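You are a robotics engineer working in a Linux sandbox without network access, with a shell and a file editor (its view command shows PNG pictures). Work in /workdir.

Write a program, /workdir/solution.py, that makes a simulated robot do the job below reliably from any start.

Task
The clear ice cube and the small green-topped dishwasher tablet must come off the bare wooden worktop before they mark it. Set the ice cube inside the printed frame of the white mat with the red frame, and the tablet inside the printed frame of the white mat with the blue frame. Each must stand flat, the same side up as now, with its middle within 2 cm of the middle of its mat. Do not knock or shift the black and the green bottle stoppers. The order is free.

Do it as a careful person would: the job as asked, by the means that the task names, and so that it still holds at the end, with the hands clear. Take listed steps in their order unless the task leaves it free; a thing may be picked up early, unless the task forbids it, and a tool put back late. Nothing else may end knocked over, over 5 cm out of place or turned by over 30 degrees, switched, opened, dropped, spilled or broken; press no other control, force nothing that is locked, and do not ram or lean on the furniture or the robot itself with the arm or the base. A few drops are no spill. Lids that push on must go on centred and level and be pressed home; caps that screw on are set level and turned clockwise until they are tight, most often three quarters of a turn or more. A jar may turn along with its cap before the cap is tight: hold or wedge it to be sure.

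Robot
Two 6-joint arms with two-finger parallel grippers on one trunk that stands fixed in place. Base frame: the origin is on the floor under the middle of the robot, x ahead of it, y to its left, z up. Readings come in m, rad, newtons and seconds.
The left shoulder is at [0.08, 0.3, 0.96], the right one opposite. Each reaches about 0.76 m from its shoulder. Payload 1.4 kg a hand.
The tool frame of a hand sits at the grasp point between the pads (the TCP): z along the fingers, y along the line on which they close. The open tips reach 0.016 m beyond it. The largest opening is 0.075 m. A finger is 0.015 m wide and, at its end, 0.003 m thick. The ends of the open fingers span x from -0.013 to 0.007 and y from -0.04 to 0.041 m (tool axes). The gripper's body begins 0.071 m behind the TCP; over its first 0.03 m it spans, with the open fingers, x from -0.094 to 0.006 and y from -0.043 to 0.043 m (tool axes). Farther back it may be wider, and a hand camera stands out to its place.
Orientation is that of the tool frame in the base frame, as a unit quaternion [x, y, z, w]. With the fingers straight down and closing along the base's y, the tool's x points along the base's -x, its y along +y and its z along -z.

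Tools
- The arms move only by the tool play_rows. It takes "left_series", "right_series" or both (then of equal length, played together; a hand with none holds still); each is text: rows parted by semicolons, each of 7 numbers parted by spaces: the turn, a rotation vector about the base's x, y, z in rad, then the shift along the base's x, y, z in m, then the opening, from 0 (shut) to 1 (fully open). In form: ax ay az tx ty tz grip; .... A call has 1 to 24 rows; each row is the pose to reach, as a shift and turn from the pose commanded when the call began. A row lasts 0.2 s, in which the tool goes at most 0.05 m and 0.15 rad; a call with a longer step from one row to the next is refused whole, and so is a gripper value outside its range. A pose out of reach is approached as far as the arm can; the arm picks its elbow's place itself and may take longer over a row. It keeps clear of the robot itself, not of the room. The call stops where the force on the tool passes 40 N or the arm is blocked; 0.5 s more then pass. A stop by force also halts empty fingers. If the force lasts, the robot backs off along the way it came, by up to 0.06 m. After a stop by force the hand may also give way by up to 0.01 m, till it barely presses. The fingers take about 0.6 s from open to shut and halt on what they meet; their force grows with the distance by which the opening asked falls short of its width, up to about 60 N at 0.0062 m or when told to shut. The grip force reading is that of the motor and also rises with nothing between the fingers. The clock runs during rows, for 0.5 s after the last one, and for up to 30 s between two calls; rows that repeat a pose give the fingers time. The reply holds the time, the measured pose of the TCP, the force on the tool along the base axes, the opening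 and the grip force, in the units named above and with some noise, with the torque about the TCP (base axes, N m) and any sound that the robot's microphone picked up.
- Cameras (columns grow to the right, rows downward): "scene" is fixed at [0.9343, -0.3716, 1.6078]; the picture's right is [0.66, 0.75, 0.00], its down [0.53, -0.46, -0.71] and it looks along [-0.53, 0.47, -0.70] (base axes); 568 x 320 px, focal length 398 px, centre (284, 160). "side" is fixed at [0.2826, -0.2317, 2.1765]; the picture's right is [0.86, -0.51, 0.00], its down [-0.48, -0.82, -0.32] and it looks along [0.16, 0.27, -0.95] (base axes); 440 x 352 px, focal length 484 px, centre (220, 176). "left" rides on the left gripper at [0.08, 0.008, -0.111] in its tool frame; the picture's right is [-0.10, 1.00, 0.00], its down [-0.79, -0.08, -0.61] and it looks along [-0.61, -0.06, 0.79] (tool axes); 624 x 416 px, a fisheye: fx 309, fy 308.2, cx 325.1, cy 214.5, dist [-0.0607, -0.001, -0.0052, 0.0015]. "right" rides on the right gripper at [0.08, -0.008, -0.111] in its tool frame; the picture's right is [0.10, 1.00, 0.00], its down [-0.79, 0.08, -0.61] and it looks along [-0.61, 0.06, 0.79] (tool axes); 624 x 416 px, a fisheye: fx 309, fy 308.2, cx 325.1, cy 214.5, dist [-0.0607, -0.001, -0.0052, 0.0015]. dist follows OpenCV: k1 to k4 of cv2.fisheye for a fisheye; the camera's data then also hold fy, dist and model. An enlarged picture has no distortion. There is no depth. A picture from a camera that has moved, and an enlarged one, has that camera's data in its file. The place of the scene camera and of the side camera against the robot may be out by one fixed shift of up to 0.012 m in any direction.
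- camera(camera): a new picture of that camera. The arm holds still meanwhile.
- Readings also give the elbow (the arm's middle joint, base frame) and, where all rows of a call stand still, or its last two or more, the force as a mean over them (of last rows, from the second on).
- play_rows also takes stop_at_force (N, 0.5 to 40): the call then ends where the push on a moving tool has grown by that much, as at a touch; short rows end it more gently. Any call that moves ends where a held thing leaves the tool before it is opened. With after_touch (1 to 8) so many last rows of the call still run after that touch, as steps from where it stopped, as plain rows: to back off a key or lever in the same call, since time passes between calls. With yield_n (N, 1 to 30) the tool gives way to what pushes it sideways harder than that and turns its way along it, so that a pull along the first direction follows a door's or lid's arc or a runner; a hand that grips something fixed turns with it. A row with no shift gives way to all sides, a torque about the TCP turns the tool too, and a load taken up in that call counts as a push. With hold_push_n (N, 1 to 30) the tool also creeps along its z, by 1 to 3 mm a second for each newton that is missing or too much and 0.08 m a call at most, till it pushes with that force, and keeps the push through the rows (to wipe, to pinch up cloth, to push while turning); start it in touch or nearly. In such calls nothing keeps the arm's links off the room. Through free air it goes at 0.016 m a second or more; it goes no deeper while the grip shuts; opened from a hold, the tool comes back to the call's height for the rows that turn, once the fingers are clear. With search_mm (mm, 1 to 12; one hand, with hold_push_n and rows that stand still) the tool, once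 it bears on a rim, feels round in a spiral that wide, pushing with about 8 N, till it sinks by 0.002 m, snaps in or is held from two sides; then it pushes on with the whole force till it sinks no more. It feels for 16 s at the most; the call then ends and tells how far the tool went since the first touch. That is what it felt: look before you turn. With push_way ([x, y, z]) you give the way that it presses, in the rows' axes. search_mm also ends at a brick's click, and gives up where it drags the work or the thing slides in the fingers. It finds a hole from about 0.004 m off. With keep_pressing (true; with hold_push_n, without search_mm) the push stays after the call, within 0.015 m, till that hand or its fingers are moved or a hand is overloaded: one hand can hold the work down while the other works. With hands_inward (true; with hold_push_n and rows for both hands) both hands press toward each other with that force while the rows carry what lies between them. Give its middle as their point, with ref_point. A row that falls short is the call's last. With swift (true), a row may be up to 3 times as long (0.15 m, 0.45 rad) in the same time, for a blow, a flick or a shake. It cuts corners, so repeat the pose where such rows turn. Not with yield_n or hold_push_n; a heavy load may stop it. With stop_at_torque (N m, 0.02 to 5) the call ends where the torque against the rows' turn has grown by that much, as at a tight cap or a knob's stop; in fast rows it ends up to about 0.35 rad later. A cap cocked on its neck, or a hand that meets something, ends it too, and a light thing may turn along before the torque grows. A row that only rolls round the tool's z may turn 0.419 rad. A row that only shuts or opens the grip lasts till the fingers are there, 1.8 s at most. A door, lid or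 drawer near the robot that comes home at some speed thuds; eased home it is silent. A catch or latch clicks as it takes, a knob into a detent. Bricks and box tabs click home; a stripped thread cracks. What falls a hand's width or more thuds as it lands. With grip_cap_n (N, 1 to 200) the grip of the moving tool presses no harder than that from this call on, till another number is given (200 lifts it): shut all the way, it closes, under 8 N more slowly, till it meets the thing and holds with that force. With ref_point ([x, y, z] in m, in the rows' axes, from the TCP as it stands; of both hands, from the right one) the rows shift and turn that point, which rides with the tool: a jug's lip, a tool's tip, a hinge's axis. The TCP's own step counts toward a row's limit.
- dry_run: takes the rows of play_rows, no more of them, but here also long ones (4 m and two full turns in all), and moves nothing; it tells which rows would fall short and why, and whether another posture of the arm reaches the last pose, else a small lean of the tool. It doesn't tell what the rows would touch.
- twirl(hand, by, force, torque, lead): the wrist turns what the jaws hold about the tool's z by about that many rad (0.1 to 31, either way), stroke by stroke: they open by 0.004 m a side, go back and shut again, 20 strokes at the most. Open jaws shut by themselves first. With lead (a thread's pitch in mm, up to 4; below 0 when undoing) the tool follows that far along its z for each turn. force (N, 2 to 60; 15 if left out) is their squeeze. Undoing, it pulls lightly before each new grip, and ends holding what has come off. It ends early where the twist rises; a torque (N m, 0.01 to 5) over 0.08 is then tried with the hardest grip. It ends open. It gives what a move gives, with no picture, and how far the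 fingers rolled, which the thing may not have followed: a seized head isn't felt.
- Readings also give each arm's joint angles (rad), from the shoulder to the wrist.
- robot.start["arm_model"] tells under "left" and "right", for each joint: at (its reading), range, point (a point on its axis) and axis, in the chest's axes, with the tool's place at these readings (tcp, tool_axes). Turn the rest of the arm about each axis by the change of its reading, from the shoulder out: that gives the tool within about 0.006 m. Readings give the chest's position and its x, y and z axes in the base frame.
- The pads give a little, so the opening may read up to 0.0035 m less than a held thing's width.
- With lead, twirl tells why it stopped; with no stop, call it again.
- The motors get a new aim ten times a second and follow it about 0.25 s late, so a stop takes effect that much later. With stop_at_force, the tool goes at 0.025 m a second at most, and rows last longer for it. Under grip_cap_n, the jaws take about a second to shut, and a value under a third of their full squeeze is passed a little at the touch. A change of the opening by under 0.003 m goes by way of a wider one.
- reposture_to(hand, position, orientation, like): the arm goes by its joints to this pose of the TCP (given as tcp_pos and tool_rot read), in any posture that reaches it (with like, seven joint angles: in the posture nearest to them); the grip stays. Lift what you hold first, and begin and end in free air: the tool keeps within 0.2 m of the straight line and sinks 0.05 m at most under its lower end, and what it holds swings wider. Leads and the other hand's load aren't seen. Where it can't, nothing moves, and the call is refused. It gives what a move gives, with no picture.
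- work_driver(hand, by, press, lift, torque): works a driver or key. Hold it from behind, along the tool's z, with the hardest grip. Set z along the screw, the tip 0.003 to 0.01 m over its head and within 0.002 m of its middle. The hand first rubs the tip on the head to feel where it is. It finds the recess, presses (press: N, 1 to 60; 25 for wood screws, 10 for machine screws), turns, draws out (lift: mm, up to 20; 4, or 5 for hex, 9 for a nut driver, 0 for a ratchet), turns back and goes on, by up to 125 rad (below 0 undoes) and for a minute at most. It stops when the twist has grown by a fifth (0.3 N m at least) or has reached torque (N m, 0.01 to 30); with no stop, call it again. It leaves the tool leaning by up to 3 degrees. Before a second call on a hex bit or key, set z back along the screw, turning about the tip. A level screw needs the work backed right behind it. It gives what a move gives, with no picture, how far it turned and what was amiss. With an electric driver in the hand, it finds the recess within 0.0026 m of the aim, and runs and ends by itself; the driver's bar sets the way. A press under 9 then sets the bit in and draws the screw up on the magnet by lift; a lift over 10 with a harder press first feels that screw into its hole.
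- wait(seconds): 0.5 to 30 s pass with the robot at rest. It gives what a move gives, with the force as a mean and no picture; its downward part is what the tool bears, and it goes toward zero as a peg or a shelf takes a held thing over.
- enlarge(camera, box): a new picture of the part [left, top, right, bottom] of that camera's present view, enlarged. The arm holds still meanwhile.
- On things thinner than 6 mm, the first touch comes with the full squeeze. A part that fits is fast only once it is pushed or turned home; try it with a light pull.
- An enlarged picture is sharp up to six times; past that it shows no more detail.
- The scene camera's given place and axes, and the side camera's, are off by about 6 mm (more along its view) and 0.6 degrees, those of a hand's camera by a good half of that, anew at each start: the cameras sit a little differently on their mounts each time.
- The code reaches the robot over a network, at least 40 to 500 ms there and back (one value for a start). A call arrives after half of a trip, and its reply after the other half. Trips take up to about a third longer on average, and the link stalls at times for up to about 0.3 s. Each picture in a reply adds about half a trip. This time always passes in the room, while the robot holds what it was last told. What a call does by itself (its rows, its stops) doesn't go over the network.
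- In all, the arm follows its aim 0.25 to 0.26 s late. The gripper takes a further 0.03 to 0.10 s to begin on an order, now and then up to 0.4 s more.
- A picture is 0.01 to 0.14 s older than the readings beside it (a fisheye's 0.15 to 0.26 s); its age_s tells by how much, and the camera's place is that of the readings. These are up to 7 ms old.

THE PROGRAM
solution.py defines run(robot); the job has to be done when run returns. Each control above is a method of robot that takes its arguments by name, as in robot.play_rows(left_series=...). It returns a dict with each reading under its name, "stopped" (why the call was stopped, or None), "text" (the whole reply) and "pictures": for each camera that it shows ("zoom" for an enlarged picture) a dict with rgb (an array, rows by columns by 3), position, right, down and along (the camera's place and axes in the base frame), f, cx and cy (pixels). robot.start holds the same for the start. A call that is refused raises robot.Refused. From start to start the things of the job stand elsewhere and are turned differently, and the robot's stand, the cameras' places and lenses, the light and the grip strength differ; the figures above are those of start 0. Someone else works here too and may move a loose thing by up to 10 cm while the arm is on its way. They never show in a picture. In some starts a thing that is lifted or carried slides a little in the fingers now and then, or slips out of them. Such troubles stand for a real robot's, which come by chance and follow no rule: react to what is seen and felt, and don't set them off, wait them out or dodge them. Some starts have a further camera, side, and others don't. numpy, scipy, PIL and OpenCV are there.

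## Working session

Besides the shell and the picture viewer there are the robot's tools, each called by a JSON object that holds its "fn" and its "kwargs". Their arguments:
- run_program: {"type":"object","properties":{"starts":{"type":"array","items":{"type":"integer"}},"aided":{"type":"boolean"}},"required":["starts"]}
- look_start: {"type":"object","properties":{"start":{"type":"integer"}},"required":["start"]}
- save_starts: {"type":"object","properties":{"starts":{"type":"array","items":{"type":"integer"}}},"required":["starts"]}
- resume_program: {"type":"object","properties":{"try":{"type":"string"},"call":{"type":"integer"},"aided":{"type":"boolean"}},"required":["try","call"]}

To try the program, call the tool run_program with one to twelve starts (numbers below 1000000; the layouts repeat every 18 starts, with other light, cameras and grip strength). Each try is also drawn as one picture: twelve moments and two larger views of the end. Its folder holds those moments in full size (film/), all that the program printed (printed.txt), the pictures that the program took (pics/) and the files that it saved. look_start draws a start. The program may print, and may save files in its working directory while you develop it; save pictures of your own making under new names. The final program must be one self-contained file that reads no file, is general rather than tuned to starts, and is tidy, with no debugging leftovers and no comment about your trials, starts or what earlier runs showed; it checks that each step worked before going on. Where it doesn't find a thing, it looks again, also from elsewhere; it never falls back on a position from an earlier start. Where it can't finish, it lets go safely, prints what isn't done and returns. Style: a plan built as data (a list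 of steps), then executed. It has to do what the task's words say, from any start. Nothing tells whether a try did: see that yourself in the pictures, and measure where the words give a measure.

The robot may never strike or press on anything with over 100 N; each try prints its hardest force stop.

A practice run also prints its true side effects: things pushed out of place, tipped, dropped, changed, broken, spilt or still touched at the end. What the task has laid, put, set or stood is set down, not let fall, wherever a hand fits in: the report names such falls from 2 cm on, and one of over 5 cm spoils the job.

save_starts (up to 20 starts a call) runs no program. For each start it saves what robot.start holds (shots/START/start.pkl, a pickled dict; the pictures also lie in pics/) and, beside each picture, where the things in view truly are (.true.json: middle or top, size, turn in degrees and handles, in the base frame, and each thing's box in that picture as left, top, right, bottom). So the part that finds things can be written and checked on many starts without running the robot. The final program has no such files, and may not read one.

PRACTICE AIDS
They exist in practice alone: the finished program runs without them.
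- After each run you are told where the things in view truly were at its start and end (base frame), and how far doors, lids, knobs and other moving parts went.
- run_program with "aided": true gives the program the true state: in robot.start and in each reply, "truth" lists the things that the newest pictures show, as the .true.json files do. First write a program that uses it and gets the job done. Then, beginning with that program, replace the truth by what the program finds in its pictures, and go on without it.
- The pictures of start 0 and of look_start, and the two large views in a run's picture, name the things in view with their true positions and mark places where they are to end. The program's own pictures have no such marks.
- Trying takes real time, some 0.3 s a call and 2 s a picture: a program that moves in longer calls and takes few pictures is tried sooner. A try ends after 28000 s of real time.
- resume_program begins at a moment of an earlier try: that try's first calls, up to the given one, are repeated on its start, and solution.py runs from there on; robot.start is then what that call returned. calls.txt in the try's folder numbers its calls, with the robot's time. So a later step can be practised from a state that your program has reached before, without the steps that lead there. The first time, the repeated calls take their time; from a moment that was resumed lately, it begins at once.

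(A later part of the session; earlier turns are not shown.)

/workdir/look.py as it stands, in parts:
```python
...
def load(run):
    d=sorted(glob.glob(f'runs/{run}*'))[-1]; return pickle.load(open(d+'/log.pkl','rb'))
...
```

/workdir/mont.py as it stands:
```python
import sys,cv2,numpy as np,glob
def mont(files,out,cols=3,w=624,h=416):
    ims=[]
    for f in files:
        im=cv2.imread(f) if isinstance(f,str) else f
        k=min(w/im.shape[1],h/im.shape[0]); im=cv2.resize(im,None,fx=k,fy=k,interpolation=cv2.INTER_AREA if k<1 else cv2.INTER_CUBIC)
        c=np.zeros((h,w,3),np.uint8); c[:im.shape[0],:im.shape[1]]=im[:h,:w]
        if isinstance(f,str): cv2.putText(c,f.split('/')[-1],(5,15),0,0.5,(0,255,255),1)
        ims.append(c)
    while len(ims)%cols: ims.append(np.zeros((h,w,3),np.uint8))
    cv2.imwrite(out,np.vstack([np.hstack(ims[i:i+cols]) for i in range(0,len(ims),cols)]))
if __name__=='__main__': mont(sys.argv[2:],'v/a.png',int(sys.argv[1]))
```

```bash
cd /workdir && cat src/f_eyes.py src/g_plan.py
```

```text
# ---------------------------------------------------------------- looking

class Eyes:
    """Takes pictures and keeps the belief up to date with them."""

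    def __init__(self, robot, belief, arms):
        self.robot, self.belief, self.arms = robot, belief, arms
        self.fixed = [camera for camera in ("scene", "side") if camera in robot.start["pictures"]]
        for camera in self.fixed:
            belief.reset(camera, np.zeros(6), [0.009, 0.009, 0.012] + [0.7 * DEG] * 3)
        self.mistakes = []

    def view(self, camera, box=None):
        if box is None:
            picture = self.robot.camera(camera=camera)["pictures"][camera]
        else:
            picture = self.robot.enlarge(camera=camera, box=[int(edge) for edge in box])["pictures"]["zoom"]
        if camera in self.arms:
            return self.arms[camera].view(picture)
        view = View(picture, camera)
        self.belief.aim(view)
        return view

    @staticmethod
    def boxes(view, places, radius):
        """Middles and half sizes of the parts of a view that show so much round each place."""
        points = on_worktop(places, 0.016)
        half = np.clip(radius * view.pixels_per_metre(points) / view.size[1], 1 / 12, 0.35)[..., None] * view.size
        return np.clip(view.project(points), half, view.size - half), half

    def close_up(self, view, place, radius):
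        middle, half = self.boxes(view, place, radius)
        return self.view(view.camera, [*(middle - half), *(middle + half)])

    def close_ups(self, view, middle, radius):
        """Enlarged pictures that cover a circle on the worktop, the likeliest parts first."""
        steps = np.linspace(-radius, radius, 41)
        places = grid(middle[0] + steps, middle[1] + steps).reshape(-1, 2)
        distances = np.linalg.norm(places - middle[:2], axis=-1)
        points = on_worktop(places, 0.016)
        pixels = view.project(points)
        wanted = view.shows(pixels) & (distances < radius) & (places[:, 0] > NEAREST_WORKTOP)
        wanted &= view.eye[2] - WORKTOP_Z > 0.5 * np.linalg.norm(points - view.eye, axis=-1)
        places, pixels, chance = places[wanted], pixels[wanted], np.exp(-distances[wanted] / (0.3 * radius))
        middles, halves = self.boxes(view, places, 0.1)
        margins = 0.03 * view.pixels_per_metre(points[wanted])[:, None]
        covers = (np.abs(middles[:, None] - pixels) < halves[:, None] - margins).all(-1)
        enough = 0.01 * chance.sum()
        while len(places) and (covers @ chance).max() > enough:
            best = (covers @ chance).argmax()
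            chance = chance * ~covers[best]
            yield self.close_up(view, places[best], 0.1)

    def is_free(self, name, pose):
        """Whether a match may be this thing: it isn't another one, nor one that proved wrong before."""
        others = [other for other in self.belief.known if other != name and (other in MATS) == (name in MATS)]
        taken = [self.belief[other] for other in others] + [place for other, place in self.mistakes if other == name]
        return all(apart(place, pose) > 0.026 for place in taken)

    def find(self, names, views, middle, radius):
        """Searches the views, in turn, for things within a circle. Returns the names of those found."""
        best, found = {}, set()

        def accept(name):
            _, pose, view = best.pop(name)
            self.belief.aim(view)
            self.belief.place(name, pose, 0.05)
            self.belief.fuse(view, name, pose, 0.0)
            found.add(name)

        for view in views:
            for name in [name for name in KINDS if name in names and name not in found]:
                if view.pixels_per_metre(on_worktop(middle)) < KINDS[name].resolution:
                    continue
                for score, pose in search(view, name, middle, radius):
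                    if score > best.get(name, [KINDS[name].sure - 0.12])[0] and self.is_free(name, pose):
                        best[name] = score, pose, view
                if name in best and best[name][0] > KINDS[name].sure:
                    accept(name)
            if found >= set(names):
                break
        for name in list(best):
            accept(name)
        return found

    def views_of(self, cameras, middle, radius):
        for camera in cameras:
            view = self.view(camera)
            yield view
            yield from self.close_ups(view, middle, radius)

    def survey(self, cameras):
        """Searches the whole worktop for the things whose place is not known."""
        belief = self.belief
        if set(MATS) - belief.known:
            self.find(set(MATS) - belief.known, map(self.view, cameras), WORKTOP_MIDDLE, 0.62)
        if set(KINDS) - belief.known:
            middle = np.mean([belief[mat][:2] for mat in MATS if mat in belief.known] or [WORKTOP_MIDDLE], 0)
            self.find(set(KINDS) - belief.known, self.views_of(cameras, middle, 0.5), middle, 0.55)

    def look(self, arm, needed):
        """Updates the things in the hand's view; those that aren't in their place are sought nearby.

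        Returns the names of the things that were seen; the needed ones are sought with all cameras.
        """
        belief, view = self.belief, self.view(arm.side)
        seen, missed = set(), set()
        for name in KINDS:
            if name not in belief.known or (arm.load is not None and name == arm.load.name):
                continue
            own_view = view
            if name == ICE:
                if apart(belief[ICE], view.eye) > 0.25 or not view.shows(view.project(on_worktop(belief[ICE], 0.016))):
                    continue
                own_view = self.close_up(view, belief[ICE], 0.04 + 2 * belief.doubt(view, ICE))
            if belief.in_view(own_view, name):
                (seen if belief.track(own_view, name) else missed).add(name)
        for name in [name for name in KINDS if name in (missed | set(needed)) - seen]:
            place = belief[name]
            belief.aim(view)
            views = chain([view], self.close_ups(view, place, 0.13) if name == ICE else [])
            if self.find({name}, views, place, 0.13):
                seen.add(name)
            elif name in needed:
                self.find({name}, self.views_of(self.fixed, place, 0.13), place, 0.13)
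        return seen


# ---------------------------------------------------------------- choosing grips and routes

# The hand's lean, the height of its TCP over the thing's foot, and how far the thing's middle is ahead of it.
Grip = namedtuple("Grip", "lean height ahead")
# Where a thing is to go: onto a mat, or to a spot (x, y, yaw) where the other hand takes it over.
Goal = namedtuple("Goal", "mat spot")
# `twist` is the hand's heading against the thing's yaw.
Choice = namedtuple("Choice", "cost grip twist opening")
Load = namedtuple("Load", "name grip opening width corners origin")
QUARTERS = np.arange(4) * np.pi / 2
LOW_CARRY, HIGH_CARRY = 0.018, 0.047
FINGER_HULL = np.r_[FINGER_FRONT, along_line(FINGER_FRONT, 1), FINGER_BACK[:3] + FINGER_FRONT[:3] * [0, 1, 0]]
HAND_BALLS = np.array([[*HAND_CAMERA, HAND_CAMERA_RADIUS + 0.004], [0.05, 0, -0.105, 0.016], [0.02, 0, -0.09, 0.016],
                       *([0.006, y, -0.063, 0.006] for y in np.linspace(-0.06, 0.06, 7))])


def grips_for(name):
    """The grips that keep the fingertips and the hand's camera off the worktop, with their costs."""
    options = []
    for lean in np.arange(30, 61, 2) * DEG:
        tips = 0.016 * np.cos(lean) + 0.007 * np.sin(lean)
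        camera = HAND_CAMERA_RADIUS - HAND_CAMERA @ tool_frame(0.0, lean)[2]
        height = max(tips + KINDS[name].height / 5, camera + 0.004)
        share = (height - tips) / KINDS[name].height
        for extra in (0.0, 0.006) if share < 0.56 else ():
            cost = 0.3 * ((lean - 38 * DEG) / (15 * DEG)) ** 2 + 3 * (share - 0.2) + 120 * extra
            options.append((cost, Grip(lean, height, 0.007 * np.sin(lean) + extra)))
    return options


def hand_at(grip, places, headings, level=0.0):
    """Poses of a hand that holds a thing at these places, `level` above the worktop."""
    tcp = on_worktop(places, grip.height + level) - grip.ahead * towards(headings)
    return Pose(tcp, np.broadcast_to(tool_frame(headings, grip.lean), tcp.shape + (3,)))


def raised(pose, height):
    """The pose lifted and drawn back a little, which needs no more reach."""
    return Pose(pose.tcp + height * (UP - 0.45 * towards(heading_of(pose.frame))), pose.frame)


def within_reach(arm, pose):
    for _ in range(3):
        lack = np.clip(0.003 - arm.spare_reach(pose), 0, 0.05)
        pose = Pose(pose.tcp - np.multiply(lack[..., None], towards(arm.bearing(pose.tcp))), pose.frame)
    return pose


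def clearance(pose, opening, obstacles, load=None):
    """Least gap between the hand, with its load, and upright drums given as (x, y, radius, height)."""
    points = np.concatenate(on_fingers(FINGER_HULL, opening) + ([] if load is None else [load.corners]))
    balls = np.r_[np.c_[points, np.full(len(points), 0.002)], HAND_BALLS]
    middles, gap = in_base(pose, balls[:, :3]), np.ones(pose.tcp.shape[:-1])
    for x, y, radius, height in obstacles:
        beside = np.hypot(middles[..., 0] - x, middles[..., 1] - y) - radius
        gap = np.minimum(gap, (np.maximum(beside, middles[..., 2] - WORKTOP_Z - height) - balls[:, 3]).min(-1))
    return gap


def stance_cost(arm, pose, opening, obstacles):
    """How awkward it is to come down to a pose and leave it again; infinite where it can't be done."""
    reach = np.minimum(arm.spare_reach(pose), arm.spare_reach(raised(pose, LOW_CARRY)) + 0.002)
    gap = np.min([clearance(raised(pose, height), opening, obstacles) for height in (0, 0.015, 0.03)], 0)
    swing = wrap(heading_of(pose.frame) - arm.bearing(pose.tcp))
    cost = np.clip(1 - reach / 0.025, 0, 1) ** 2 + 4 * np.clip(1 - gap / 0.025, 0, 1) ** 2 + 0.8 * swing ** 2
    return np.where((reach > 0.001) & (gap > 0.002) & (np.abs(swing) < 70 * DEG), cost, np.inf)


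class Planner:
    """Chooses arms, grips and routes from what is believed now."""

    def __init__(self, belief, arms):
        self.belief, self.arms = belief, arms

    def obstacles(self, name):
        others = [other for other in self.belief.known if other != name and other not in MATS]
        return [(*self.belief[other][:2], size_of(other), KINDS[other].height + MAT_THICKNESS) for other in others]

    def over_worktop(self, places, margin):
        """Whether places lie among the things, where there is sure to be worktop."""
        rims = [self.belief[name][:2] + KINDS[name].half[1] * circle(12) for name in self.belief.known]
        hull = cv2.convexHull(np.float32(np.concatenate(rims)))
        return np.array([cv2.pointPolygonTest(hull, (float(x), float(y)), True) > margin for x, y in places])

    def pick_pose(self, name, grip, twist):
        pose = self.belief[name]
        return hand_at(grip, pose, pose[2] + twist, MAT_THICKNESS if self.belief.mat_under(name) else 0.0)

    def pick_choice(self, arm, name, grip, obstacles):
        """The best way to take the thing with this grip; the closing fingers square it up if need be."""
        askew = np.array([0, -8, 8, -16, 16, -24, 24]) * DEG
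        half, options = np.array(KINDS[name].half), []
        for quarter in QUARTERS:
            across = 2 * np.abs(towards(quarter + np.pi / 2)[:2]) @ half
            for room in (0.026, 0.016):
                opening = min(across + room, FULL_OPENING)
                costs = stance_cost(arm, self.pick_pose(name, grip, quarter + askew), opening, obstacles)
                costs += 0.07 * (askew / (8 * DEG)) ** 2 + 25 * (across - 2 * half[1])
                costs += 200 * np.maximum(0.024 - (opening - across - 2 * half[0] * np.abs(np.sin(askew))), 0) ** 1.2
                options.append(Choice(costs.min(), grip, quarter + askew[costs.argmin()], opening))
        return min(options, key=lambda choice: choice.cost)

    def place_choice(self, arm, goal, grip, opening, obstacles):
        """Cost and heading of the best way to set a thing down with this grip."""
        if goal.mat:
            headings = arm.bearing(self.belief[goal.mat]) + np.arange(-66, 67, 6) * DEG
        else:
            headings = wrap(goal.spot[2] + QUARTERS)
        costs = stance_cost(arm, self.place_pose(goal, grip, headings), opening, obstacles)
        return costs.min(), headings[costs.argmin()]

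    def place_pose(self, goal, grip, heading):
        if goal.mat:
            return hand_at(grip, self.belief[goal.mat], heading, MAT_THICKNESS)
        return hand_at(grip, goal.spot, heading)

    def choose(self, arm, name, goal):
        """The best grip with which this arm can both take the thing and set it down."""
        obstacles, options = self.obstacles(name), []
        for cost, grip in grips_for(name):
            choice = self.pick_choice(arm, name, grip, obstacles)
            if np.isfinite(choice.cost):
                cost += self.place_choice(arm, goal, grip, choice.opening, obstacles)[0]
            options.append(choice._replace(cost=choice.cost + cost))
        return min(options, key=lambda choice: choice.cost)

    def free_spots(self, name):
        steps = np.arange(-0.3, 0.31, 0.025)
        spots = (self.belief[name][:2] + self.belief[MAT_OF[name]][:2]) / 2 + grid(steps, steps).reshape(-1, 2)
        for other in self.belief.known - {name}:
            spots = spots[np.linalg.norm(spots - self.belief[other][:2], axis=-1) > size_of(other) + 0.026]
        return spots[self.over_worktop(spots, 0.008)]

    def relays(self, name, goal):
        """Ways to move a thing in two goes, by a free spot on the worktop, as (cost, legs)."""
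        spots, obstacles = self.free_spots(name), self.obstacles(name)
        headings = np.arange(-90, 90, 15) * DEG
        opening = 2 * KINDS[name].half[0] + 0.026
        firsts, seconds = [], []
        for arm in self.arms.values() if len(spots) else ():
            first = second = np.full((len(spots), 6), np.inf)
            for cost, grip in grips_for(name)[::2]:
                at_spot = cost + stance_cost(arm, hand_at(grip, spots[:, None], headings), opening, obstacles)
                at_spot = at_spot.reshape(-1, 2, 6).min(1)
                first = np.minimum(first, at_spot + self.pick_choice(arm, name, grip, obstacles).cost)
                second = np.minimum(second, at_spot + self.place_choice(arm, goal, grip, opening, obstacles)[0])
            firsts.append((arm, first))
            seconds.append((arm, second))
        for (giver, first), (taker, second) in product(firsts, seconds):
            spot, heading = np.unravel_index(np.argmin(first + second), first.shape)
            stop = Goal(None, np.array([*spots[spot], headings[heading]]))
            yield np.min(first + second) + 2.0, [(giver, stop), (taker, goal)]

    def legs(self, name):
        """The cheapest way to get a thing onto its mat: its cost, and the arm and goal of each leg."""
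        goal = Goal(MAT_OF[name], None)
        ways = [(self.choose(arm, name, goal).cost, [(arm, goal)]) for arm in self.arms.values()]
        if min(cost for cost, _ in ways) > 3.0:
            ways += self.relays(name, goal)
        return min(ways, key=lambda way: way[0])

    def route(self, arm, end):
        """Poses by which to carry the load to above its end pose: low and round what is in the way, or over it."""
        start, obstacles = arm.pose, self.obstacles(arm.load.name)
        shares = np.linspace(0, 1, 25)
        headings = heading_of(start.frame) + shares * wrap(heading_of(end.frame) - heading_of(start.frame))
        frames = tool_frame(headings, arm.load.grip.lean)
        routes = []
        for lift, swerve in product((LOW_CARRY, HIGH_CARRY), np.arange(-0.09, 0.1, 0.03)):
            last = raised(end, lift).tcp
            first = np.array([*start.tcp[:2], last[2]])
            bow = swerve * np.sin(np.pi * shares)[:, None] * unit(np.cross(UP, last - first))
            poses = within_reach(arm, Pose(first + shares[:, None] * (last - first) + bow, frames))
            gaps = clearance(poses, arm.width, obstacles, arm.load)
            wanted = np.minimum(0.016 if lift == LOW_CARRY else 0.008, np.interp(shares, [0, 0.2, 0.8, 1], [gaps[0], 0.02, 0.02, gaps[-1]]))
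            cost = 600 * np.max(wanted - gaps).clip(0) + 8 * abs(swerve) + 1.5 * (lift == HIGH_CARRY)
            cost += 3 * (abs(swerve) > 0.01 and not self.over_worktop(poses.tcp[:, :2], -0.015).all())
            routes.append((cost, poses))
        poses = min(routes, key=lambda route: route[0])[1]
        length = np.linalg.norm(np.diff(poses.tcp, axis=0), axis=-1).sum()
        stops = np.linspace(0, 24, int(length / 0.06) + 2).round().astype(int)
        return [Pose(poses.tcp[stop], poses.frame[stop]) for stop in stops]
```

```bash
cd /workdir && cat src/h_job.py src/z_dev.py look.py
```

```text
# ---------------------------------------------------------------- the job

Step = namedtuple("Step", "action arguments")
HOVER = 0.085
TRAVEL_Z = WORKTOP_Z + 0.09
GRIP_FORCE = 20
WELL_PLACED = 0.012


class Job:
    """Makes plans and carries out their steps."""

    def __init__(self, robot):
        self.belief = Belief()
        self.arms = {side: Arm(robot, side, self.belief) for side in ("left", "right")}
        self.eyes = Eyes(robot, self.belief, self.arms)
        self.planner = Planner(self.belief, self.arms)
        self.out, self.choice = set(), None

    def in_place(self, name):
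        mat = MAT_OF[name]
        return {name, mat} <= self.belief.known and apart(self.belief[name], self.belief[mat]) < WELL_PLACED

    def plan(self):
        """The steps that remain to be done, as far as they can be known now."""
        if set(KINDS) - self.belief.known:
            return [Step(self.survey, ())]
        ways = {name: self.planner.legs(name) for name in MAT_OF if not self.in_place(name)}
        steps = []
        for name in sorted(ways, key=lambda name: ways[name][0] + (name == TABLET)):
            cost, legs = ways[name]
            for arm, goal in legs if np.isfinite(cost) else ():
                steps += [Step(action, (arm, name, goal))
                          for action in (self.approach, self.pick_up, self.carry, self.set_down, self.inspect)]
        return steps

    def survey(self):
        self.eyes.survey(self.eyes.fixed)

    def rise(self, arm):
        """Lifts the hand to where it can travel over everything."""
        pose = arm.pose
        if pose.tcp[2] < TRAVEL_Z - 0.015:
            lift = TRAVEL_Z - pose.tcp[2]
            arm.move(Pose(pose.tcp + min(lift, 0.04) * UP - 0.01 * towards(heading_of(pose.frame)), pose.frame), 0.012)
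            if lift > 0.05:
                arm.move(within_reach(arm, raised(arm.pose, TRAVEL_Z - arm.pose.tcp[2])))

    def park(self, arm):
        if arm in self.out:
            self.rise(arm)
            arm.move(Pose(np.array([arm.base[0] + 0.25, arm.base[1], TRAVEL_Z + 0.02]), tool_frame(0.0, 10 * DEG)))
            self.out.remove(arm)

    def bring_out(self, arm):
        for other in self.out - {arm}:
            self.park(other)
        self.out.add(arm)
        self.rise(arm)

    def approach(self, arm, name, goal):
        """Brings the open hand over the thing, and chooses the grip from what the hand's camera shows."""
        self.bring_out(arm)
        arm.opening, seen = FULL_OPENING, False
        for _ in range(5):
            self.choice = self.planner.choose(arm, name, goal)
            if not np.isfinite(self.choice.cost):
                raise Setback(f"the {arm.side} arm can't move the {name}")
            hover = within_reach(arm, raised(self.planner.pick_pose(name, self.choice.grip, self.choice.twist), HOVER))
            if seen and np.linalg.norm(arm.way_to(hover)[3:]) < 0.04:
                return arm.move(hover)
            arm.move(hover)
            seen = name in self.eyes.look(arm, [name])
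        self.eyes.mistakes.append((name, self.belief[name]))
        self.belief.known.discard(name)
        raise Setback(f"the hand's camera doesn't show the {name}")

    def pick_up(self, arm, name, goal):
        _, grip, twist, arm.opening = self.choice
        expected = self.belief[name]
        for lift in (KINDS[name].height + 0.012, 0.006):
            arm.settle(within_reach(arm, raised(self.planner.pick_pose(name, grip, twist), lift)), 0.004, tries=3)
            if name not in self.eyes.look(arm, [name]) or apart(self.belief[name], expected) > 0.015:
                raise Setback(f"the {name} is not where it was")
            pose = self.planner.pick_pose(name, grip, twist)
            if clearance(pose, arm.opening, self.planner.obstacles(name)) < 0.001:
                raise Setback(f"something is in the way of the {name}")
        if arm.settle(pose, 0.0015, pace=0.005) > 0.006:
            raise Setback(f"the hand doesn't get down to the {name}")

        opening, pose, origin = arm.opening, arm.pose, self.belief[name]
        arm.set_opening(0.0, grip_cap_n=GRIP_FORCE)
        half, height = KINDS[name].half, KINDS[name].height
        quarter = np.round(twist / (np.pi / 2))
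        length, width = half[::-1] if quarter % 2 else half
        if not -0.005 < arm.width - 2 * width < 0.003:
            arm.set_opening(opening)
            raise Setback(f"the fingers did not close squarely on the {name}")
        heading = heading_of(pose.frame)
        ahead = (on_worktop(origin) - pose.tcp) @ towards(heading)
        level = MAT_THICKNESS if self.belief.mat_under(name) else 0.0
        grip = Grip(np.arccos(-pose.frame[2, 2]), pose.tcp[2] - WORKTOP_Z - level, ahead)
        corners = (box_corners((length, width), 0, height) + [ahead, 0, -grip.height]) @ tool_frame(0.0, grip.lean)
        arm.load = Load(name, grip, opening, arm.width, corners, np.array([*origin[:2], heading]))
        self.yaw_in_hand = -quarter * np.pi / 2
        arm.move(within_reach(arm, raised(arm.pose, LOW_CARRY)), 0.006)
        self.check_hold(arm)

    @staticmethod
    def check_hold(arm):
        if arm.width < arm.load.width - 0.006:
            raise Setback(f"the {arm.load.name} slipped out of the fingers")

    def end_pose(self, arm, goal):
        load = arm.load
        cost, heading = self.planner.place_choice(arm, goal, load.grip, load.opening, self.planner.obstacles(load.name))
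        if not np.isfinite(cost):
            raise Setback(f"the {load.name} can't be set down as it is held")
        return self.planner.place_pose(goal, load.grip, heading)

    def carry(self, arm, name, goal):
        """Takes the load to just above its goal, and follows the mat if that has been moved."""
        for _ in range(4):
            end = self.end_pose(arm, goal)
            for pose in self.planner.route(arm, end):
                if np.abs(arm.way_to(pose)).max() > 0.005:
                    arm.move(pose, 0.016)
                    self.check_hold(arm)
            seen = self.eyes.look(arm, [goal.mat] if goal.mat else [])
            if not goal.mat or (goal.mat in seen and apart(self.end_pose(arm, goal).tcp, end.tcp) < 0.02):
                return
        raise Setback(f"the hand's camera doesn't show the {goal.mat}")

    def set_down(self, arm, name, goal):
        load, pose = arm.load, self.end_pose(arm, goal)
        arm.settle(raised(pose, 0.008), 0.003, pace=0.008, tries=3)
        self.check_hold(arm)
        arm.settle(Pose(pose.tcp - 0.0015 * UP, pose.frame), 0.002, pace=0.004, tries=3)
        self.check_hold(arm)
        self.let_go(arm)

    def let_go(self, arm):
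        load, pose = arm.load, arm.pose
        heading = heading_of(pose.frame)
        place = pose.tcp + load.grip.ahead * towards(heading)
        self.belief.place(load.name, [*place[:2], heading + self.yaw_in_hand], 0.005)
        arm.load = None
        arm.set_opening(load.opening)

    def inspect(self, arm, name, goal):
        """Lifts the hand off the thing and checks that it stands where it should."""
        self.rise(arm)
        if name not in self.eyes.look(arm, [name]):
            raise Setback(f"the {name} is not seen where it was set down")
        if goal.mat and not self.in_place(name):
            raise Setback(f"the {name} is off the middle of its mat")

    def recover(self):
        for arm in self.out:
            if arm.load is not None:
                name = arm.load.name
                self.let_go(arm)
                self.belief.loosen(name, [0.02, 0.02, 30 * DEG])
                self.rise(arm)
                self.eyes.look(arm, [name])


def run(robot):
    job = Job(robot)
    for _ in range(8):
        plan = job.plan()
        if not plan:
            break
        try:
            for step in plan:
                step.action(*step.arguments)
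        except Setback as setback:
            print(f"Planning anew: {setback}.")
            job.recover()
    for arm in list(job.out):
        job.park(arm)
    for name in MAT_OF:
        if not job.in_place(name):
            print(f"Not done: the {name} is not on the {MAT_OF[name]}.")


# ================================================================ development wrapper
import pickle as _pickle, copy as _copy, time as _time, traceback as _tb
_LOG = open("dev.txt", "w"); _LOOKS = []
def _p(*a):
    print(*a, file=_LOG); _LOG.flush()
def _f(v, k=1e3, d=1): return "[" + " ".join(f"{x*k:.{d}f}" for x in np.ravel(v)) + "]"
def _wrap(cls, name, after=None, before=None):
    old = getattr(cls, name)
    def new(self, *a, **k):
        if before: before(self, *a, **k)
        r = old(self, *a, **k)
        if after: after(self, r, *a, **k)
        return r
    new.__name__ = name
    setattr(cls, name, new)
class _Robot:
    def __init__(s, robot, side):
        s.r = robot; s.start = dict(robot.start); s.Refused = robot.Refused; s.truth = robot.start.get("truth"); s.calls = []; s.t = 0
        if not side: s.start["pictures"] = {k: v for k, v in robot.start["pictures"].items() if k != "side"}
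    def __getattr__(s, n):
        def call(**k):
            r = getattr(s.r, n)(**k); s.calls.append((n, k, r)); s.truth = r.get("truth") or s.truth; s.t = r.get("time", s.t)
            return r
        return call
def _err(b, name):
    tr = [t for t in (_R.truth or []) if t["name"].split()[-1] == name.split()[-1]]
    if not tr: return _f(b[name][:2], 1e3, 0) + f"{b[name][2]/DEG:.0f}"
    t = min(tr, key=lambda t: apart(t["centre"], b[name])); per = KINDS[name].period
    return _f(b[name][:2] - t["centre"][:2]) + (f"{wrap(b[name][2]-t['yaw']*DEG, per)/DEG:.0f}" if per else "")
_old_fuse = Belief.fuse
def _fuse(self, view, name, seen, least):
    ok = _old_fuse(self, view, name, seen, least)
    sc = match(view, outline(name, self[name], view.eye), np.zeros((1, 3)), 0.6, 0.45)[0]
    _LOOKS.append((len(_R.calls) - 1, view.camera, name, ok, self[name], view.eye.copy(), view.axes.copy(), view.size.copy(), view.focal.copy()))
    _BUF.append(f"{name[:5]}{'' if ok else '!REJ'}{'*' if least == 0 else ''} {sc:.2f} {_err(self, name)}")
    return ok
Belief.fuse = _fuse; _BUF = []
def _flush(tag):
    _p(f"    {tag} #{len(_R.calls)}: " + "; ".join(_BUF)); _BUF.clear()
_wrap(Belief, "track", after=lambda s, r, view, name: r or _BUF.append(f"{name[:5]} MISSED"))
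_wrap(Eyes, "look", after=lambda s, r, arm, *a: _flush(f"look e={_f(s.belief[arm.side][:3])}{_f(s.belief[arm.side][3:], 1/DEG)}"),
      before=lambda s, arm, *a: _STATES.append((len(_R.calls), _copy.deepcopy(s.belief), arm.side, arm.readings, arm.load, arm.mount_error, arm.mount_score, a)))
_STATES = []
_wrap(Eyes, "survey", after=lambda s, r, *a: _flush("survey"))
_wrap(Arm, "check_mount", after=lambda s, r, *a: _p(f"    mount {_f(s.mount_error)} {s.mount_score:.2f}"))
_wrap(Arm, "move", after=lambda s, r, pose, *a, **k: _p(f"      t{_R.t:.0f} move->{_f(pose.tcp - [0, 0, WORKTOP_Z], 1e3, 0)} miss {_f(s.way_to(pose)[3:])}{_f(s.way_to(pose)[:3], 1/DEG)} F{_f(s.readings[s.side+'_ft_force'], 1, 0)} w{s.width*1e3:.1f} {s.readings['stopped'] or ''}"))
_wrap(Arm, "set_opening", after=lambda s, r, *a, **k: _p(f"      grip w{s.width*1e3:.1f} f{s.readings[s.side+'_gripper_force']} z{(s.pose.tcp[2]-WORKTOP_Z)*1e3:.1f} F{_f(s.readings[s.side+'_ft_force'], 1, 0)}"))
for _n in [n for n, v in vars(Job).items() if callable(v) and not n.startswith("_") and n in ("approach", "pick_up", "carry", "set_down", "inspect", "recover", "park", "survey", "draw_mat", "return_mat", "look_out", "review")]:
    _wrap(Job, _n, before=lambda s, *a, _n=_n, **k: _p(f"{_n} {[getattr(x, 'side', x if isinstance(x, str) else '') for x in a]}" + (f" cost {s.choice.cost:.2f} lean {s.choice.grip.lean/DEG:.0f} h {s.choice.grip.height*1e3:.0f} ah {s.choice.grip.ahead*1e3:.0f} tw {s.choice.twist/DEG:.0f} op {s.choice.opening*1e3:.0f}" if _n == "pick_up" else "")))
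_old_init = Setback.__init__
def _sb(self, *a): _old_init(self, *a); _p("SETBACK", *a)
Setback.__init__ = _sb
_run = run
def run(robot):
    global _R
    _R = _Robot(robot, side=_SIDE(robot)); t = _time.process_time()
    try:
        _run(_R)
    except Exception:
        _p(_tb.format_exc()); raise
    finally:
        _p(f"END t={_R.t} calls={len(_R.calls)} cpu={_time.process_time()-t:.0f}")
        plain = lambda b: (b.slots, b.mean, b.spread, b.known)
        _pickle.dump(dict(start=_R.start, calls=_R.calls, looks=_LOOKS, states=[(s[0], plain(s[1]), s[2], s[3], s[4] and [tuple(x) if isinstance(x, tuple) else x for x in s[4]], *s[5:]) for s in _STATES]), open("log.pkl", "wb"))
def _SIDE(robot):
    return int(round(robot.start["pictures"]["scene"]["f"] * 10)) % 2 == 0
"""python3 look.py RUN call [call...]: pictures of these calls (1-based as in dev.txt #n; takes the pictures of the look ending there)"""
import sys,pickle,glob
from sol import *
import sol
from mont import mont
def load(run):
    d=sorted(glob.glob(f'runs/{run}*'))[-1]; return pickle.load(open(d+'/log.pkl','rb'))
def restore(L,st):
    class R: pass
    r=R(); r.start=L['start']; j=Job(r); b=j.belief
    b.slots,b.mean,b.spread,b.known=st[1][0],st[1][1].copy(),st[1][2].copy(),set(st[1][3])
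    arm=j.arms[st[2]]; arm.readings=st[3]; arm.mount_error,arm.mount_score=st[5],st[6]
    if st[4]: arm.load=Load(st[4][0],Grip(*st[4][1]),*st[4][2:])
    return j,arm,r
def draw(L,i,marks=True):
    n,k,r=L['calls'][i]; p=list(r['pictures'].values())[0]; cam=k['camera']
    im=p['rgb'][:,:,::-1].copy()
    sts=[s for s in L['states'] if s[0]<=i]
    if cam in('left','right') and sts and marks:
        j,arm,_=restore(L,sts[-1]); v=arm.view(p)
        cs,_=cv2.findContours(v.hidden,cv2.RETR_LIST,cv2.CHAIN_APPROX_NONE); cv2.drawContours(im,cs,-1,(0,140,255),1)
        for name in j.belief.known:
            for e in outline(name,j.belief[name],v.eye):
                for q in np.clip(v.project(e.points),-9999,9999): cv2.circle(im,(int(q[0]),int(q[1])),1,(255,0,255),-1)
    v=View(p,cam)
    for l in L['looks'] if marks else ():
        if l[1]==cam and i<=l[0]<=i+12 and abs(l[8][0]-v.focal[0])<1e-3 and np.linalg.norm(l[5]-v.eye)<0.04 and not any(c[0]=='play_rows' for c in L['calls'][i:l[0]]):
            v2=View(p,cam); v2.eye,v2.axes=l[5],l[6]
            for e in outline(l[2],l[4],v2.eye):
                for q in np.clip(v2.project(e.points),-9999,9999): cv2.circle(im,(int(q[0]),int(q[1])),1,(255,255,0) if l[3] else (0,0,255),-1)
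    cv2.putText(im,f'{i+1} {cam}',(5,15),0,0.5,(0,255,255),1)
    return im
if __name__=='__main__':
    L=load(sys.argv[1]); ims=[]
    for a in sys.argv[2:]:
        ims.append(draw(L,abs(int(a))-1,int(a)>0))
    mont(ims,'v/a.png',min(len(ims),3 if len(ims)>4 else 2),*((520,347) if len(ims)>4 else (624,416)))
```

```bash
cd /workdir && ls runs | tail -20; cat runs/010_start4/dev.txt | cut -c1-250 | head -30; ls runs/010_start4 runs/010_start4/pics | head -40; cat runs/010_start1/dev.txt | cut -c1-220 | head -70; cat runs/010_start1/printed.txt | head -30
```

```text
006_start7
006_start8
007_start18
007_start19
007_start20
007_start21
007_start22
007_start23
007_start24
007_start25
007_start26
007_start27
007_start28
007_start29
008_start0
008_start1
009_start1
010_start1
010_start4
010_start7
survey []
    survey #13: red-f* 0.98 [-14.6 -22.5]-0; blue-* 0.85 [-12.1 -25.9]1; table* 0.97 [-15.0 -25.0]-1; black* 0.65 [-9.4 -14.4]; ice c* 0.91 [-13.8 -22.5]-3
survey []
    survey #25: 
survey []
    survey #37: 
survey []
    survey #49: 
survey []
    survey #61: 
survey []
    survey #73: 
survey []
    survey #85: 
survey []
    survey #97: 
END t=0 calls=97 cpu=6
runs/010_start4:
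calls.txt
dev.txt
film
film.png
log.pkl
pics
printed.txt
solution.py

runs/010_start4/pics:
000_left.json
000_left.png
000_right.json
000_right.png
000_scene.json
000_scene.png
000_side.json
000_side.png
001_scene.json
001_scene.png
002_scene.json
002_scene.png
003_zoom.json
003_zoom.png
004_zoom.json
004_zoom.png
005_zoom.json
005_zoom.png
006_zoom.json
006_zoom.png
007_zoom.json
007_zoom.png
008_zoom.json
008_zoom.png
009_zoom.json
009_zoom.png
010_zoom.json
010_zoom.png
011_zoom.json
survey []
    survey #6: red-f* 0.84 [3.3 -9.5]0; blue-* 0.95 [0.2 -7.6]0; black* 0.95 [0.8 -9.0]; ice c* 0.82 [1.7 -9.4]-1; table* 0.95 [3.8 -5.3]-0; green* 0.95 [2.6 -6.2]
approach ['right', 'ice cube', '']
      t9 move->[423 -44 108] miss [3.1 2.6 0.1][0.0 -0.4 0.1] F[-2 -2 -1] w75.1 
    mount [-2.0 -4.2 4.0] 0.67
    look e=[2.1 -3.8 2.6][-0.0 2.3 -2.1] #9: green 0.95 [5.9 -7.0]; red-f 0.99 [-1.2 -1.0]-0; blue- 0.99 [-3.7 -1.2]-0; ice c 0.99 [-3.4 -0.9]0
      t11 move->[418 -38 108] miss [-1.1 -0.1 2.0][0.6 -0.2 -0.6] F[-2 -2 -2] w75.1 
pick_up ['right', 'ice cube', ''] cost 0.01 lean 36 h 23 ah 4 tw 0 op 58
      t13 move->[433 -26 67] miss [-1.7 -2.1 -7.2][-0.9 1.0 0.4] F[-1 -2 1] w58.1 
      t14 move->[433 -26 67] miss [-1.8 -1.1 -2.2][-0.4 0.6 0.2] F[-0 -1 2] w58.1 
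    mount [-2.2 -4.0 4.3] 0.72
    look e=[2.7 -4.5 2.6][0.1 2.3 -2.4] #14: green 0.95 [-2.4 -1.3]; red-f 0.98 [-3.3 -0.8]0; blue- 0.99 [-3.3 -1.4]0; black 0.93 [-2.6 -1.3]; ice c 1.00 [-3.3 -1.1]0
      t16 move->[446 -16 29] miss [2.0 2.1 1.7][0.7 -0.8 -0.0] F[-2 -1 2] w58.1 
    look e=[2.6 -5.2 2.6][0.0 2.4 -2.4] #17: green 0.81 [-1.7 -1.3]; blue- 0.98 [-3.2 -1.2]0; ice c 0.99 [-3.1 -0.9]0
      t18 move->[449 -14 23] miss [-0.9 -0.7 0.9][-0.0 0.2 -0.3] F[1 1 2] w58.1 
      grip w31.5 f19.2 z21.0 F[1 0 1]
      t23 move->[443 -18 39] miss [0.6 0.1 12.4][0.7 -0.9 -0.1] F[2 1 -2] w31.5 
HOLD 20 24.7 0.0315 19.8 [6.4 -7.0 10.7] z21 {'yaw': -143.0, 'tilt': 1}
HOLD 20 26.8 0.0315 19.1 [6.4 -7.0 10.7] z21 {'yaw': -143.0, 'tilt': 1}
HOLD 20 28.7 0.0315 19.6 [5.9 -6.9 10.1] z22 {'yaw': -143.0, 'tilt': 1}
HOLD 20 30.7 0.0315 19.2 [6.1 -7.0 10.1] z22 {'yaw': -143.0, 'tilt': 1}
      t33 move->[422 32 39] miss [0.3 1.7 -9.7][-0.7 0.6 -0.3] F[-4 -4 -2] w30.8 
MOVE 20 32.7 0.0308 16.8 [24.4 -9.2 30.2] z16 {'yaw': -142.0, 'tilt': 0}
      t35 move->[422 -18 39] miss [-5.7 -9.6 -8.2][-1.3 2.0 0.2] F[3 4 3] w30.8 
MOVE 20 34.7 0.0308 16.0 [23.2 -5.4 29.4] z16 {'yaw': -142.0, 'tilt': 0}
HOLD 8 36.7 0.0313 10.7 [23.4 -6.0 29.0] z16 {'yaw': -142.0, 'tilt': 0}
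HOLD 8 38.8 0.0313 10.9 [23.4 -5.9 29.0] z16 {'yaw': -142.0, 'tilt': 0}
HOLD 8 40.7 0.0313 11.1 [23.3 -5.9 29.0] z16 {'yaw': -142.0, 'tilt': 0}
HOLD 8 42.7 0.0313 10.3 [23.3 -5.9 29.2] z16 {'yaw': -142.0, 'tilt': 0}
      t44 move->[422 32 39] miss [-1.2 3.9 -7.8][-0.6 0.8 -0.2] F[-3 -3 1] w31.3 
MOVE 8 44.5 0.0313 11.4 [22.9 -9.1 29.0] z16 {'yaw': -142.0, 'tilt': 0}
      t46 move->[422 -18 39] miss [-4.0 -9.3 -1.1][-0.8 0.9 -0.0] F[3 4 6] w31.3 
MOVE 8 46.3 0.0313 10.0 [18.7 -5.7 23.9] z16 {'yaw': -143.0, 'tilt': 0}
HOLD 60 48.3 0.0307 47.1 [18.1 -5.0 24.0] z16 {'yaw': -143.0, 'tilt': 0}
HOLD 60 50.3 0.0307 47.5 [18.5 -5.8 23.7] z16 {'yaw': -143.0, 'tilt': 0}
HOLD 60 52.2 0.0307 46.9 [18.5 -5.7 23.7] z16 {'yaw': -143.0, 'tilt': 0}
HOLD 60 54.3 0.0307 47.5 [18.4 -5.6 23.7] z16 {'yaw': -143.0, 'tilt': 0}
      t56 move->[422 32 39] miss [1.4 6.6 -1.3][0.1 -0.0 0.4] F[-3 -5 2] w30.7 
MOVE 60 56.2 0.0307 47.1 [18.1 -9.5 24.5] z16 {'yaw': -143.0, 'tilt': 1}
      t58 move->[422 -18 39] miss [-2.9 -9.8 -0.8][-0.7 0.7 -0.0] F[3 4 5] w30.7 
MOVE 60 58.1 0.0307 47.1 [18.1 -5.4 24.0] z16 {'yaw': -142.0, 'tilt': 0}
END t=58.1 calls=56 cpu=4
```

```bash
cd /workdir && cat t_plan.py mont.py; python3 -c "
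import pickle
L=pickle.load(open('layouts.pkl','rb'))
print(type(L))
for k in range(18):
    print(k, {n:[round(float(x),3) for x in v] for n,v in L[k].items()})
"
```

```text
from sol import *
import pickle,time,sys
LAY=pickle.load(open('layouts.pkl','rb'))
class R: pass
for n in map(int,sys.argv[1:]) if sys.argv[1:] else range(18):
    r=R(); r.start=pickle.load(open(f'shots/{n}/start.pkl','rb')); j=Job(r)
    for k,v in LAY[n].items(): j.belief.place(k,v,0.001)
    out=[]; t=time.time()
    for name in MAT_OF:
        cost,legs=j.planner.legs(name); s=f'{name[:3]} {cost:.1f}'
        for arm,goal in legs if np.isfinite(cost) else ():
            c=j.planner.choose(arm,name,goal); ob=j.planner.obstacles(name); p=j.planner.pick_pose(name,c.grip,c.twist); pc,h=j.planner.place_choice(arm,goal,c.grip,c.opening,ob); q=j.planner.place_pose(goal,c.grip,h)
            s+=f' {arm.side[0]} l{c.grip.lean/DEG:.0f} ah{c.grip.ahead*1e3:.0f} tw{c.twist/DEG:.0f} op{c.opening*1e3:.0f} r{arm.spare_reach(p)*1e3:.0f}/{arm.spare_reach(q)*1e3:.0f} g{clearance(p,c.opening,ob)*1e3:.0f}/{clearance(q,c.opening,ob)*1e3:.0f}'
            if goal.spot is not None: s+=' via '+str(goal.spot[:2].round(2)); j.belief.place(name,goal.spot,0.001)
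        j.belief.place(name,LAY[n][name],0.001)
        out.append(s)
    print(n,' | '.join(out),'%.1fs'%(time.time()-t))
import sys,cv2,numpy as np,glob
def mont(files,out,cols=3,w=624,h=416):
    ims=[]
    for f in files:
        im=cv2.imread(f) if isinstance(f,str) else f
        k=min(w/im.shape[1],h/im.shape[0]); im=cv2.resize(im,None,fx=k,fy=k,interpolation=cv2.INTER_AREA if k<1 else cv2.INTER_CUBIC)
        c=np.zeros((h,w,3),np.uint8); c[:im.shape[0],:im.shape[1]]=im[:h,:w]
        if isinstance(f,str): cv2.putText(c,f.split('/')[-1],(5,15),0,0.5,(0,255,255),1)
        ims.append(c)
    while len(ims)%cols: ims.append(np.zeros((h,w,3),np.uint8))
    cv2.imwrite(out,np.vstack([np.hstack(ims[i:i+cols]) for i in range(0,len(ims),cols)]))
if __name__=='__main__': mont(sys.argv[2:],'v/a.png',int(sys.argv[1]))
<class 'dict'>
0 {'ice cube': [0.557, -0.002, -0.07], 'tablet': [0.582, 0.11, -3.089], 'red-framed mat': [0.543, 0.287, 1.885], 'blue-framed mat': [0.594, -0.117, -1.588], 'black stopper': [0.65, 0.099, -1.204], 'green stopper': [0.612, 0.014, 1.902]}
1 {'ice cube': [0.455, -0.011, -2.496], 'tablet': [0.369, -0.123, -2.042], 'red-framed mat': [0.398, 0.175, 1.693], 'blue-framed mat': [0.587, -0.098, -0.89], 'black stopper': [0.617, -0.014, -1.676], 'green stopper': [0.691, -0.162, 0.646]}
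2 {'ice cube': [0.524, 0.23, -3.124], 'tablet': [0.603, 0.029, -1.449], 'red-framed mat': [0.562, 0.34, -0.017], 'blue-framed mat': [0.658, -0.166, -0.716], 'black stopper': [0.725, 0.308, 0.733], 'green stopper': [0.636, 0.088, 1.868]}
3 {'ice cube': [0.619, 0.181, 1.326], 'tablet': [0.621, 0.127, 0.244], 'red-framed mat': [0.836, 0.244, 1.274], 'blue-framed mat': [0.647, -0.082, -1.641], 'black stopper': [0.802, 0.027, 0.489], 'green stopper': [0.955, -0.073, -1.676]}
4 {'ice cube': [0.605, 0.153, 0.785], 'tablet': [0.535, 0.034, 2.112], 'red-framed mat': [0.534, 0.31, 1.379], 'blue-framed mat': [0.653, -0.085, 1.292], 'black stopper': [0.789, 0.22, 1.536], 'green stopper': [0.68, 0.07, 2.653]}
5 {'ice cube': [0.46, 0.039, 1.676], 'tablet': [0.568, -0.054, -2.74], 'red-framed mat': [0.542, 0.26, 1.745], 'blue-framed mat': [0.681, -0.156, -0.489], 'black stopper': [0.728, 0.235, 1.798], 'green stopper': [0.625, 0.072, 1.361]}
6 {'ice cube': [0.667, 0.059, 2.199], 'tablet': [0.6, -0.049, 2.112], 'red-framed mat': [0.636, 0.191, -1.553], 'blue-framed mat': [0.693, -0.254, -1.745], 'black stopper': [0.787, 0.127, -1.641], 'green stopper': [0.81, -0.272, 0.663]}
7 {'ice cube': [0.544, 0.144, 2.374], 'tablet': [0.575, -0.051, -2.077], 'red-framed mat': [0.575, 0.26, -1.798], 'blue-framed mat': [0.605, -0.204, -0.035], 'black stopper': [0.677, 0.263, -1.1], 'green stopper': [0.674, -0.036, -1.344]}
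8 {'ice cube': [0.547, -0.378, 1.379], 'tablet': [0.457, -0.282, -1.71], 'red-framed mat': [0.57, -0.219, 2.862], 'blue-framed mat': [0.47, -0.468, -0.332], 'black stopper': [0.674, -0.429, -3.124], 'green stopper': [0.425, -0.606, 2.182]}
9 {'ice cube': [0.614, 0.056, 1.763], 'tablet': [0.575, -0.16, -1.623], 'red-framed mat': [0.654, 0.163, -1.885], 'blue-framed mat': [0.608, -0.235, -0.07], 'black stopper': [0.668, -0.051, 0.017], 'green stopper': [0.731, -0.227, -2.059]}
10 {'ice cube': [0.583, 0.031, -0.995], 'tablet': [0.477, -0.158, 1.292], 'red-framed mat': [0.494, 0.104, -0.803], 'blue-framed mat': [0.596, -0.063, -0.628], 'black stopper': [0.602, 0.104, 0.07], 'green stopper': [0.666, -0.265, -2.304]}
11 {'ice cube': [0.729, 0.171, -0.262], 'tablet': [0.547, 0.188, 0.401], 'red-framed mat': [0.584, 0.281, -0.244], 'blue-framed mat': [0.594, -0.01, 1.134], 'black stopper': [0.812, 0.271, -2.374], 'green stopper': [0.701, 0.092, -1.204]}
12 {'ice cube': [0.59, -0.063, 2.688], 'tablet': [0.628, -0.137, -2.653], 'red-framed mat': [0.667, 0.242, 2.723], 'blue-framed mat': [0.656, -0.233, 1.466], 'black stopper': [0.869, 0.051, 1.274], 'green stopper': [0.882, -0.224, -1.396]}
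13 {'ice cube': [0.631, 0.087, 0.681], 'tablet': [0.475, -0.172, 1.03], 'red-framed mat': [0.463, 0.089, 0.96], 'blue-framed mat': [0.722, -0.185, 1.065], 'black stopper': [0.683, -0.028, 0.087], 'green stopper': [0.672, -0.314, -0.942]}
14 {'ice cube': [0.62, -0.09, -0.559], 'tablet': [0.524, -0.114, 2.95], 'red-framed mat': [0.544, 0.023, -0.733], 'blue-framed mat': [0.561, -0.204, 1.815], 'black stopper': [0.663, -0.002, 2.321], 'green stopper': [0.8, -0.248, -3.142]}
15 {'ice cube': [0.598, 0.064, -1.431], 'tablet': [0.554, -0.096, 0.209], 'red-framed mat': [0.615, 0.151, -2.461], 'blue-framed mat': [0.666, -0.119, 1.117], 'black stopper': [0.682, -0.024, 1.676], 'green stopper': [0.766, -0.305, -0.192]}
16 {'ice cube': [0.535, -0.028, -2.217], 'tablet': [0.605, -0.059, 0.75], 'red-framed mat': [0.558, 0.186, 2.129], 'blue-framed mat': [0.531, -0.198, -1.728], 'black stopper': [0.577, 0.056, -2.705], 'green stopper': [0.706, -0.138, 1.571]}
17 {'ice cube': [0.657, -0.093, -1.292], 'tablet': [0.502, -0.091, 2.478], 'red-framed mat': [0.532, 0.139, 2.775], 'blue-framed mat': [0.556, -0.216, -2.199], 'black stopper': [0.692, 0.143, -0.244], 'green stopper': [0.702, -0.269, -2.321]}
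```

```bash
cd /workdir && python3 look.py 010_start4 -1 -2 -3 -4 -5 -6 -7 -8 -9 && echo ok
```

```text
ok
```

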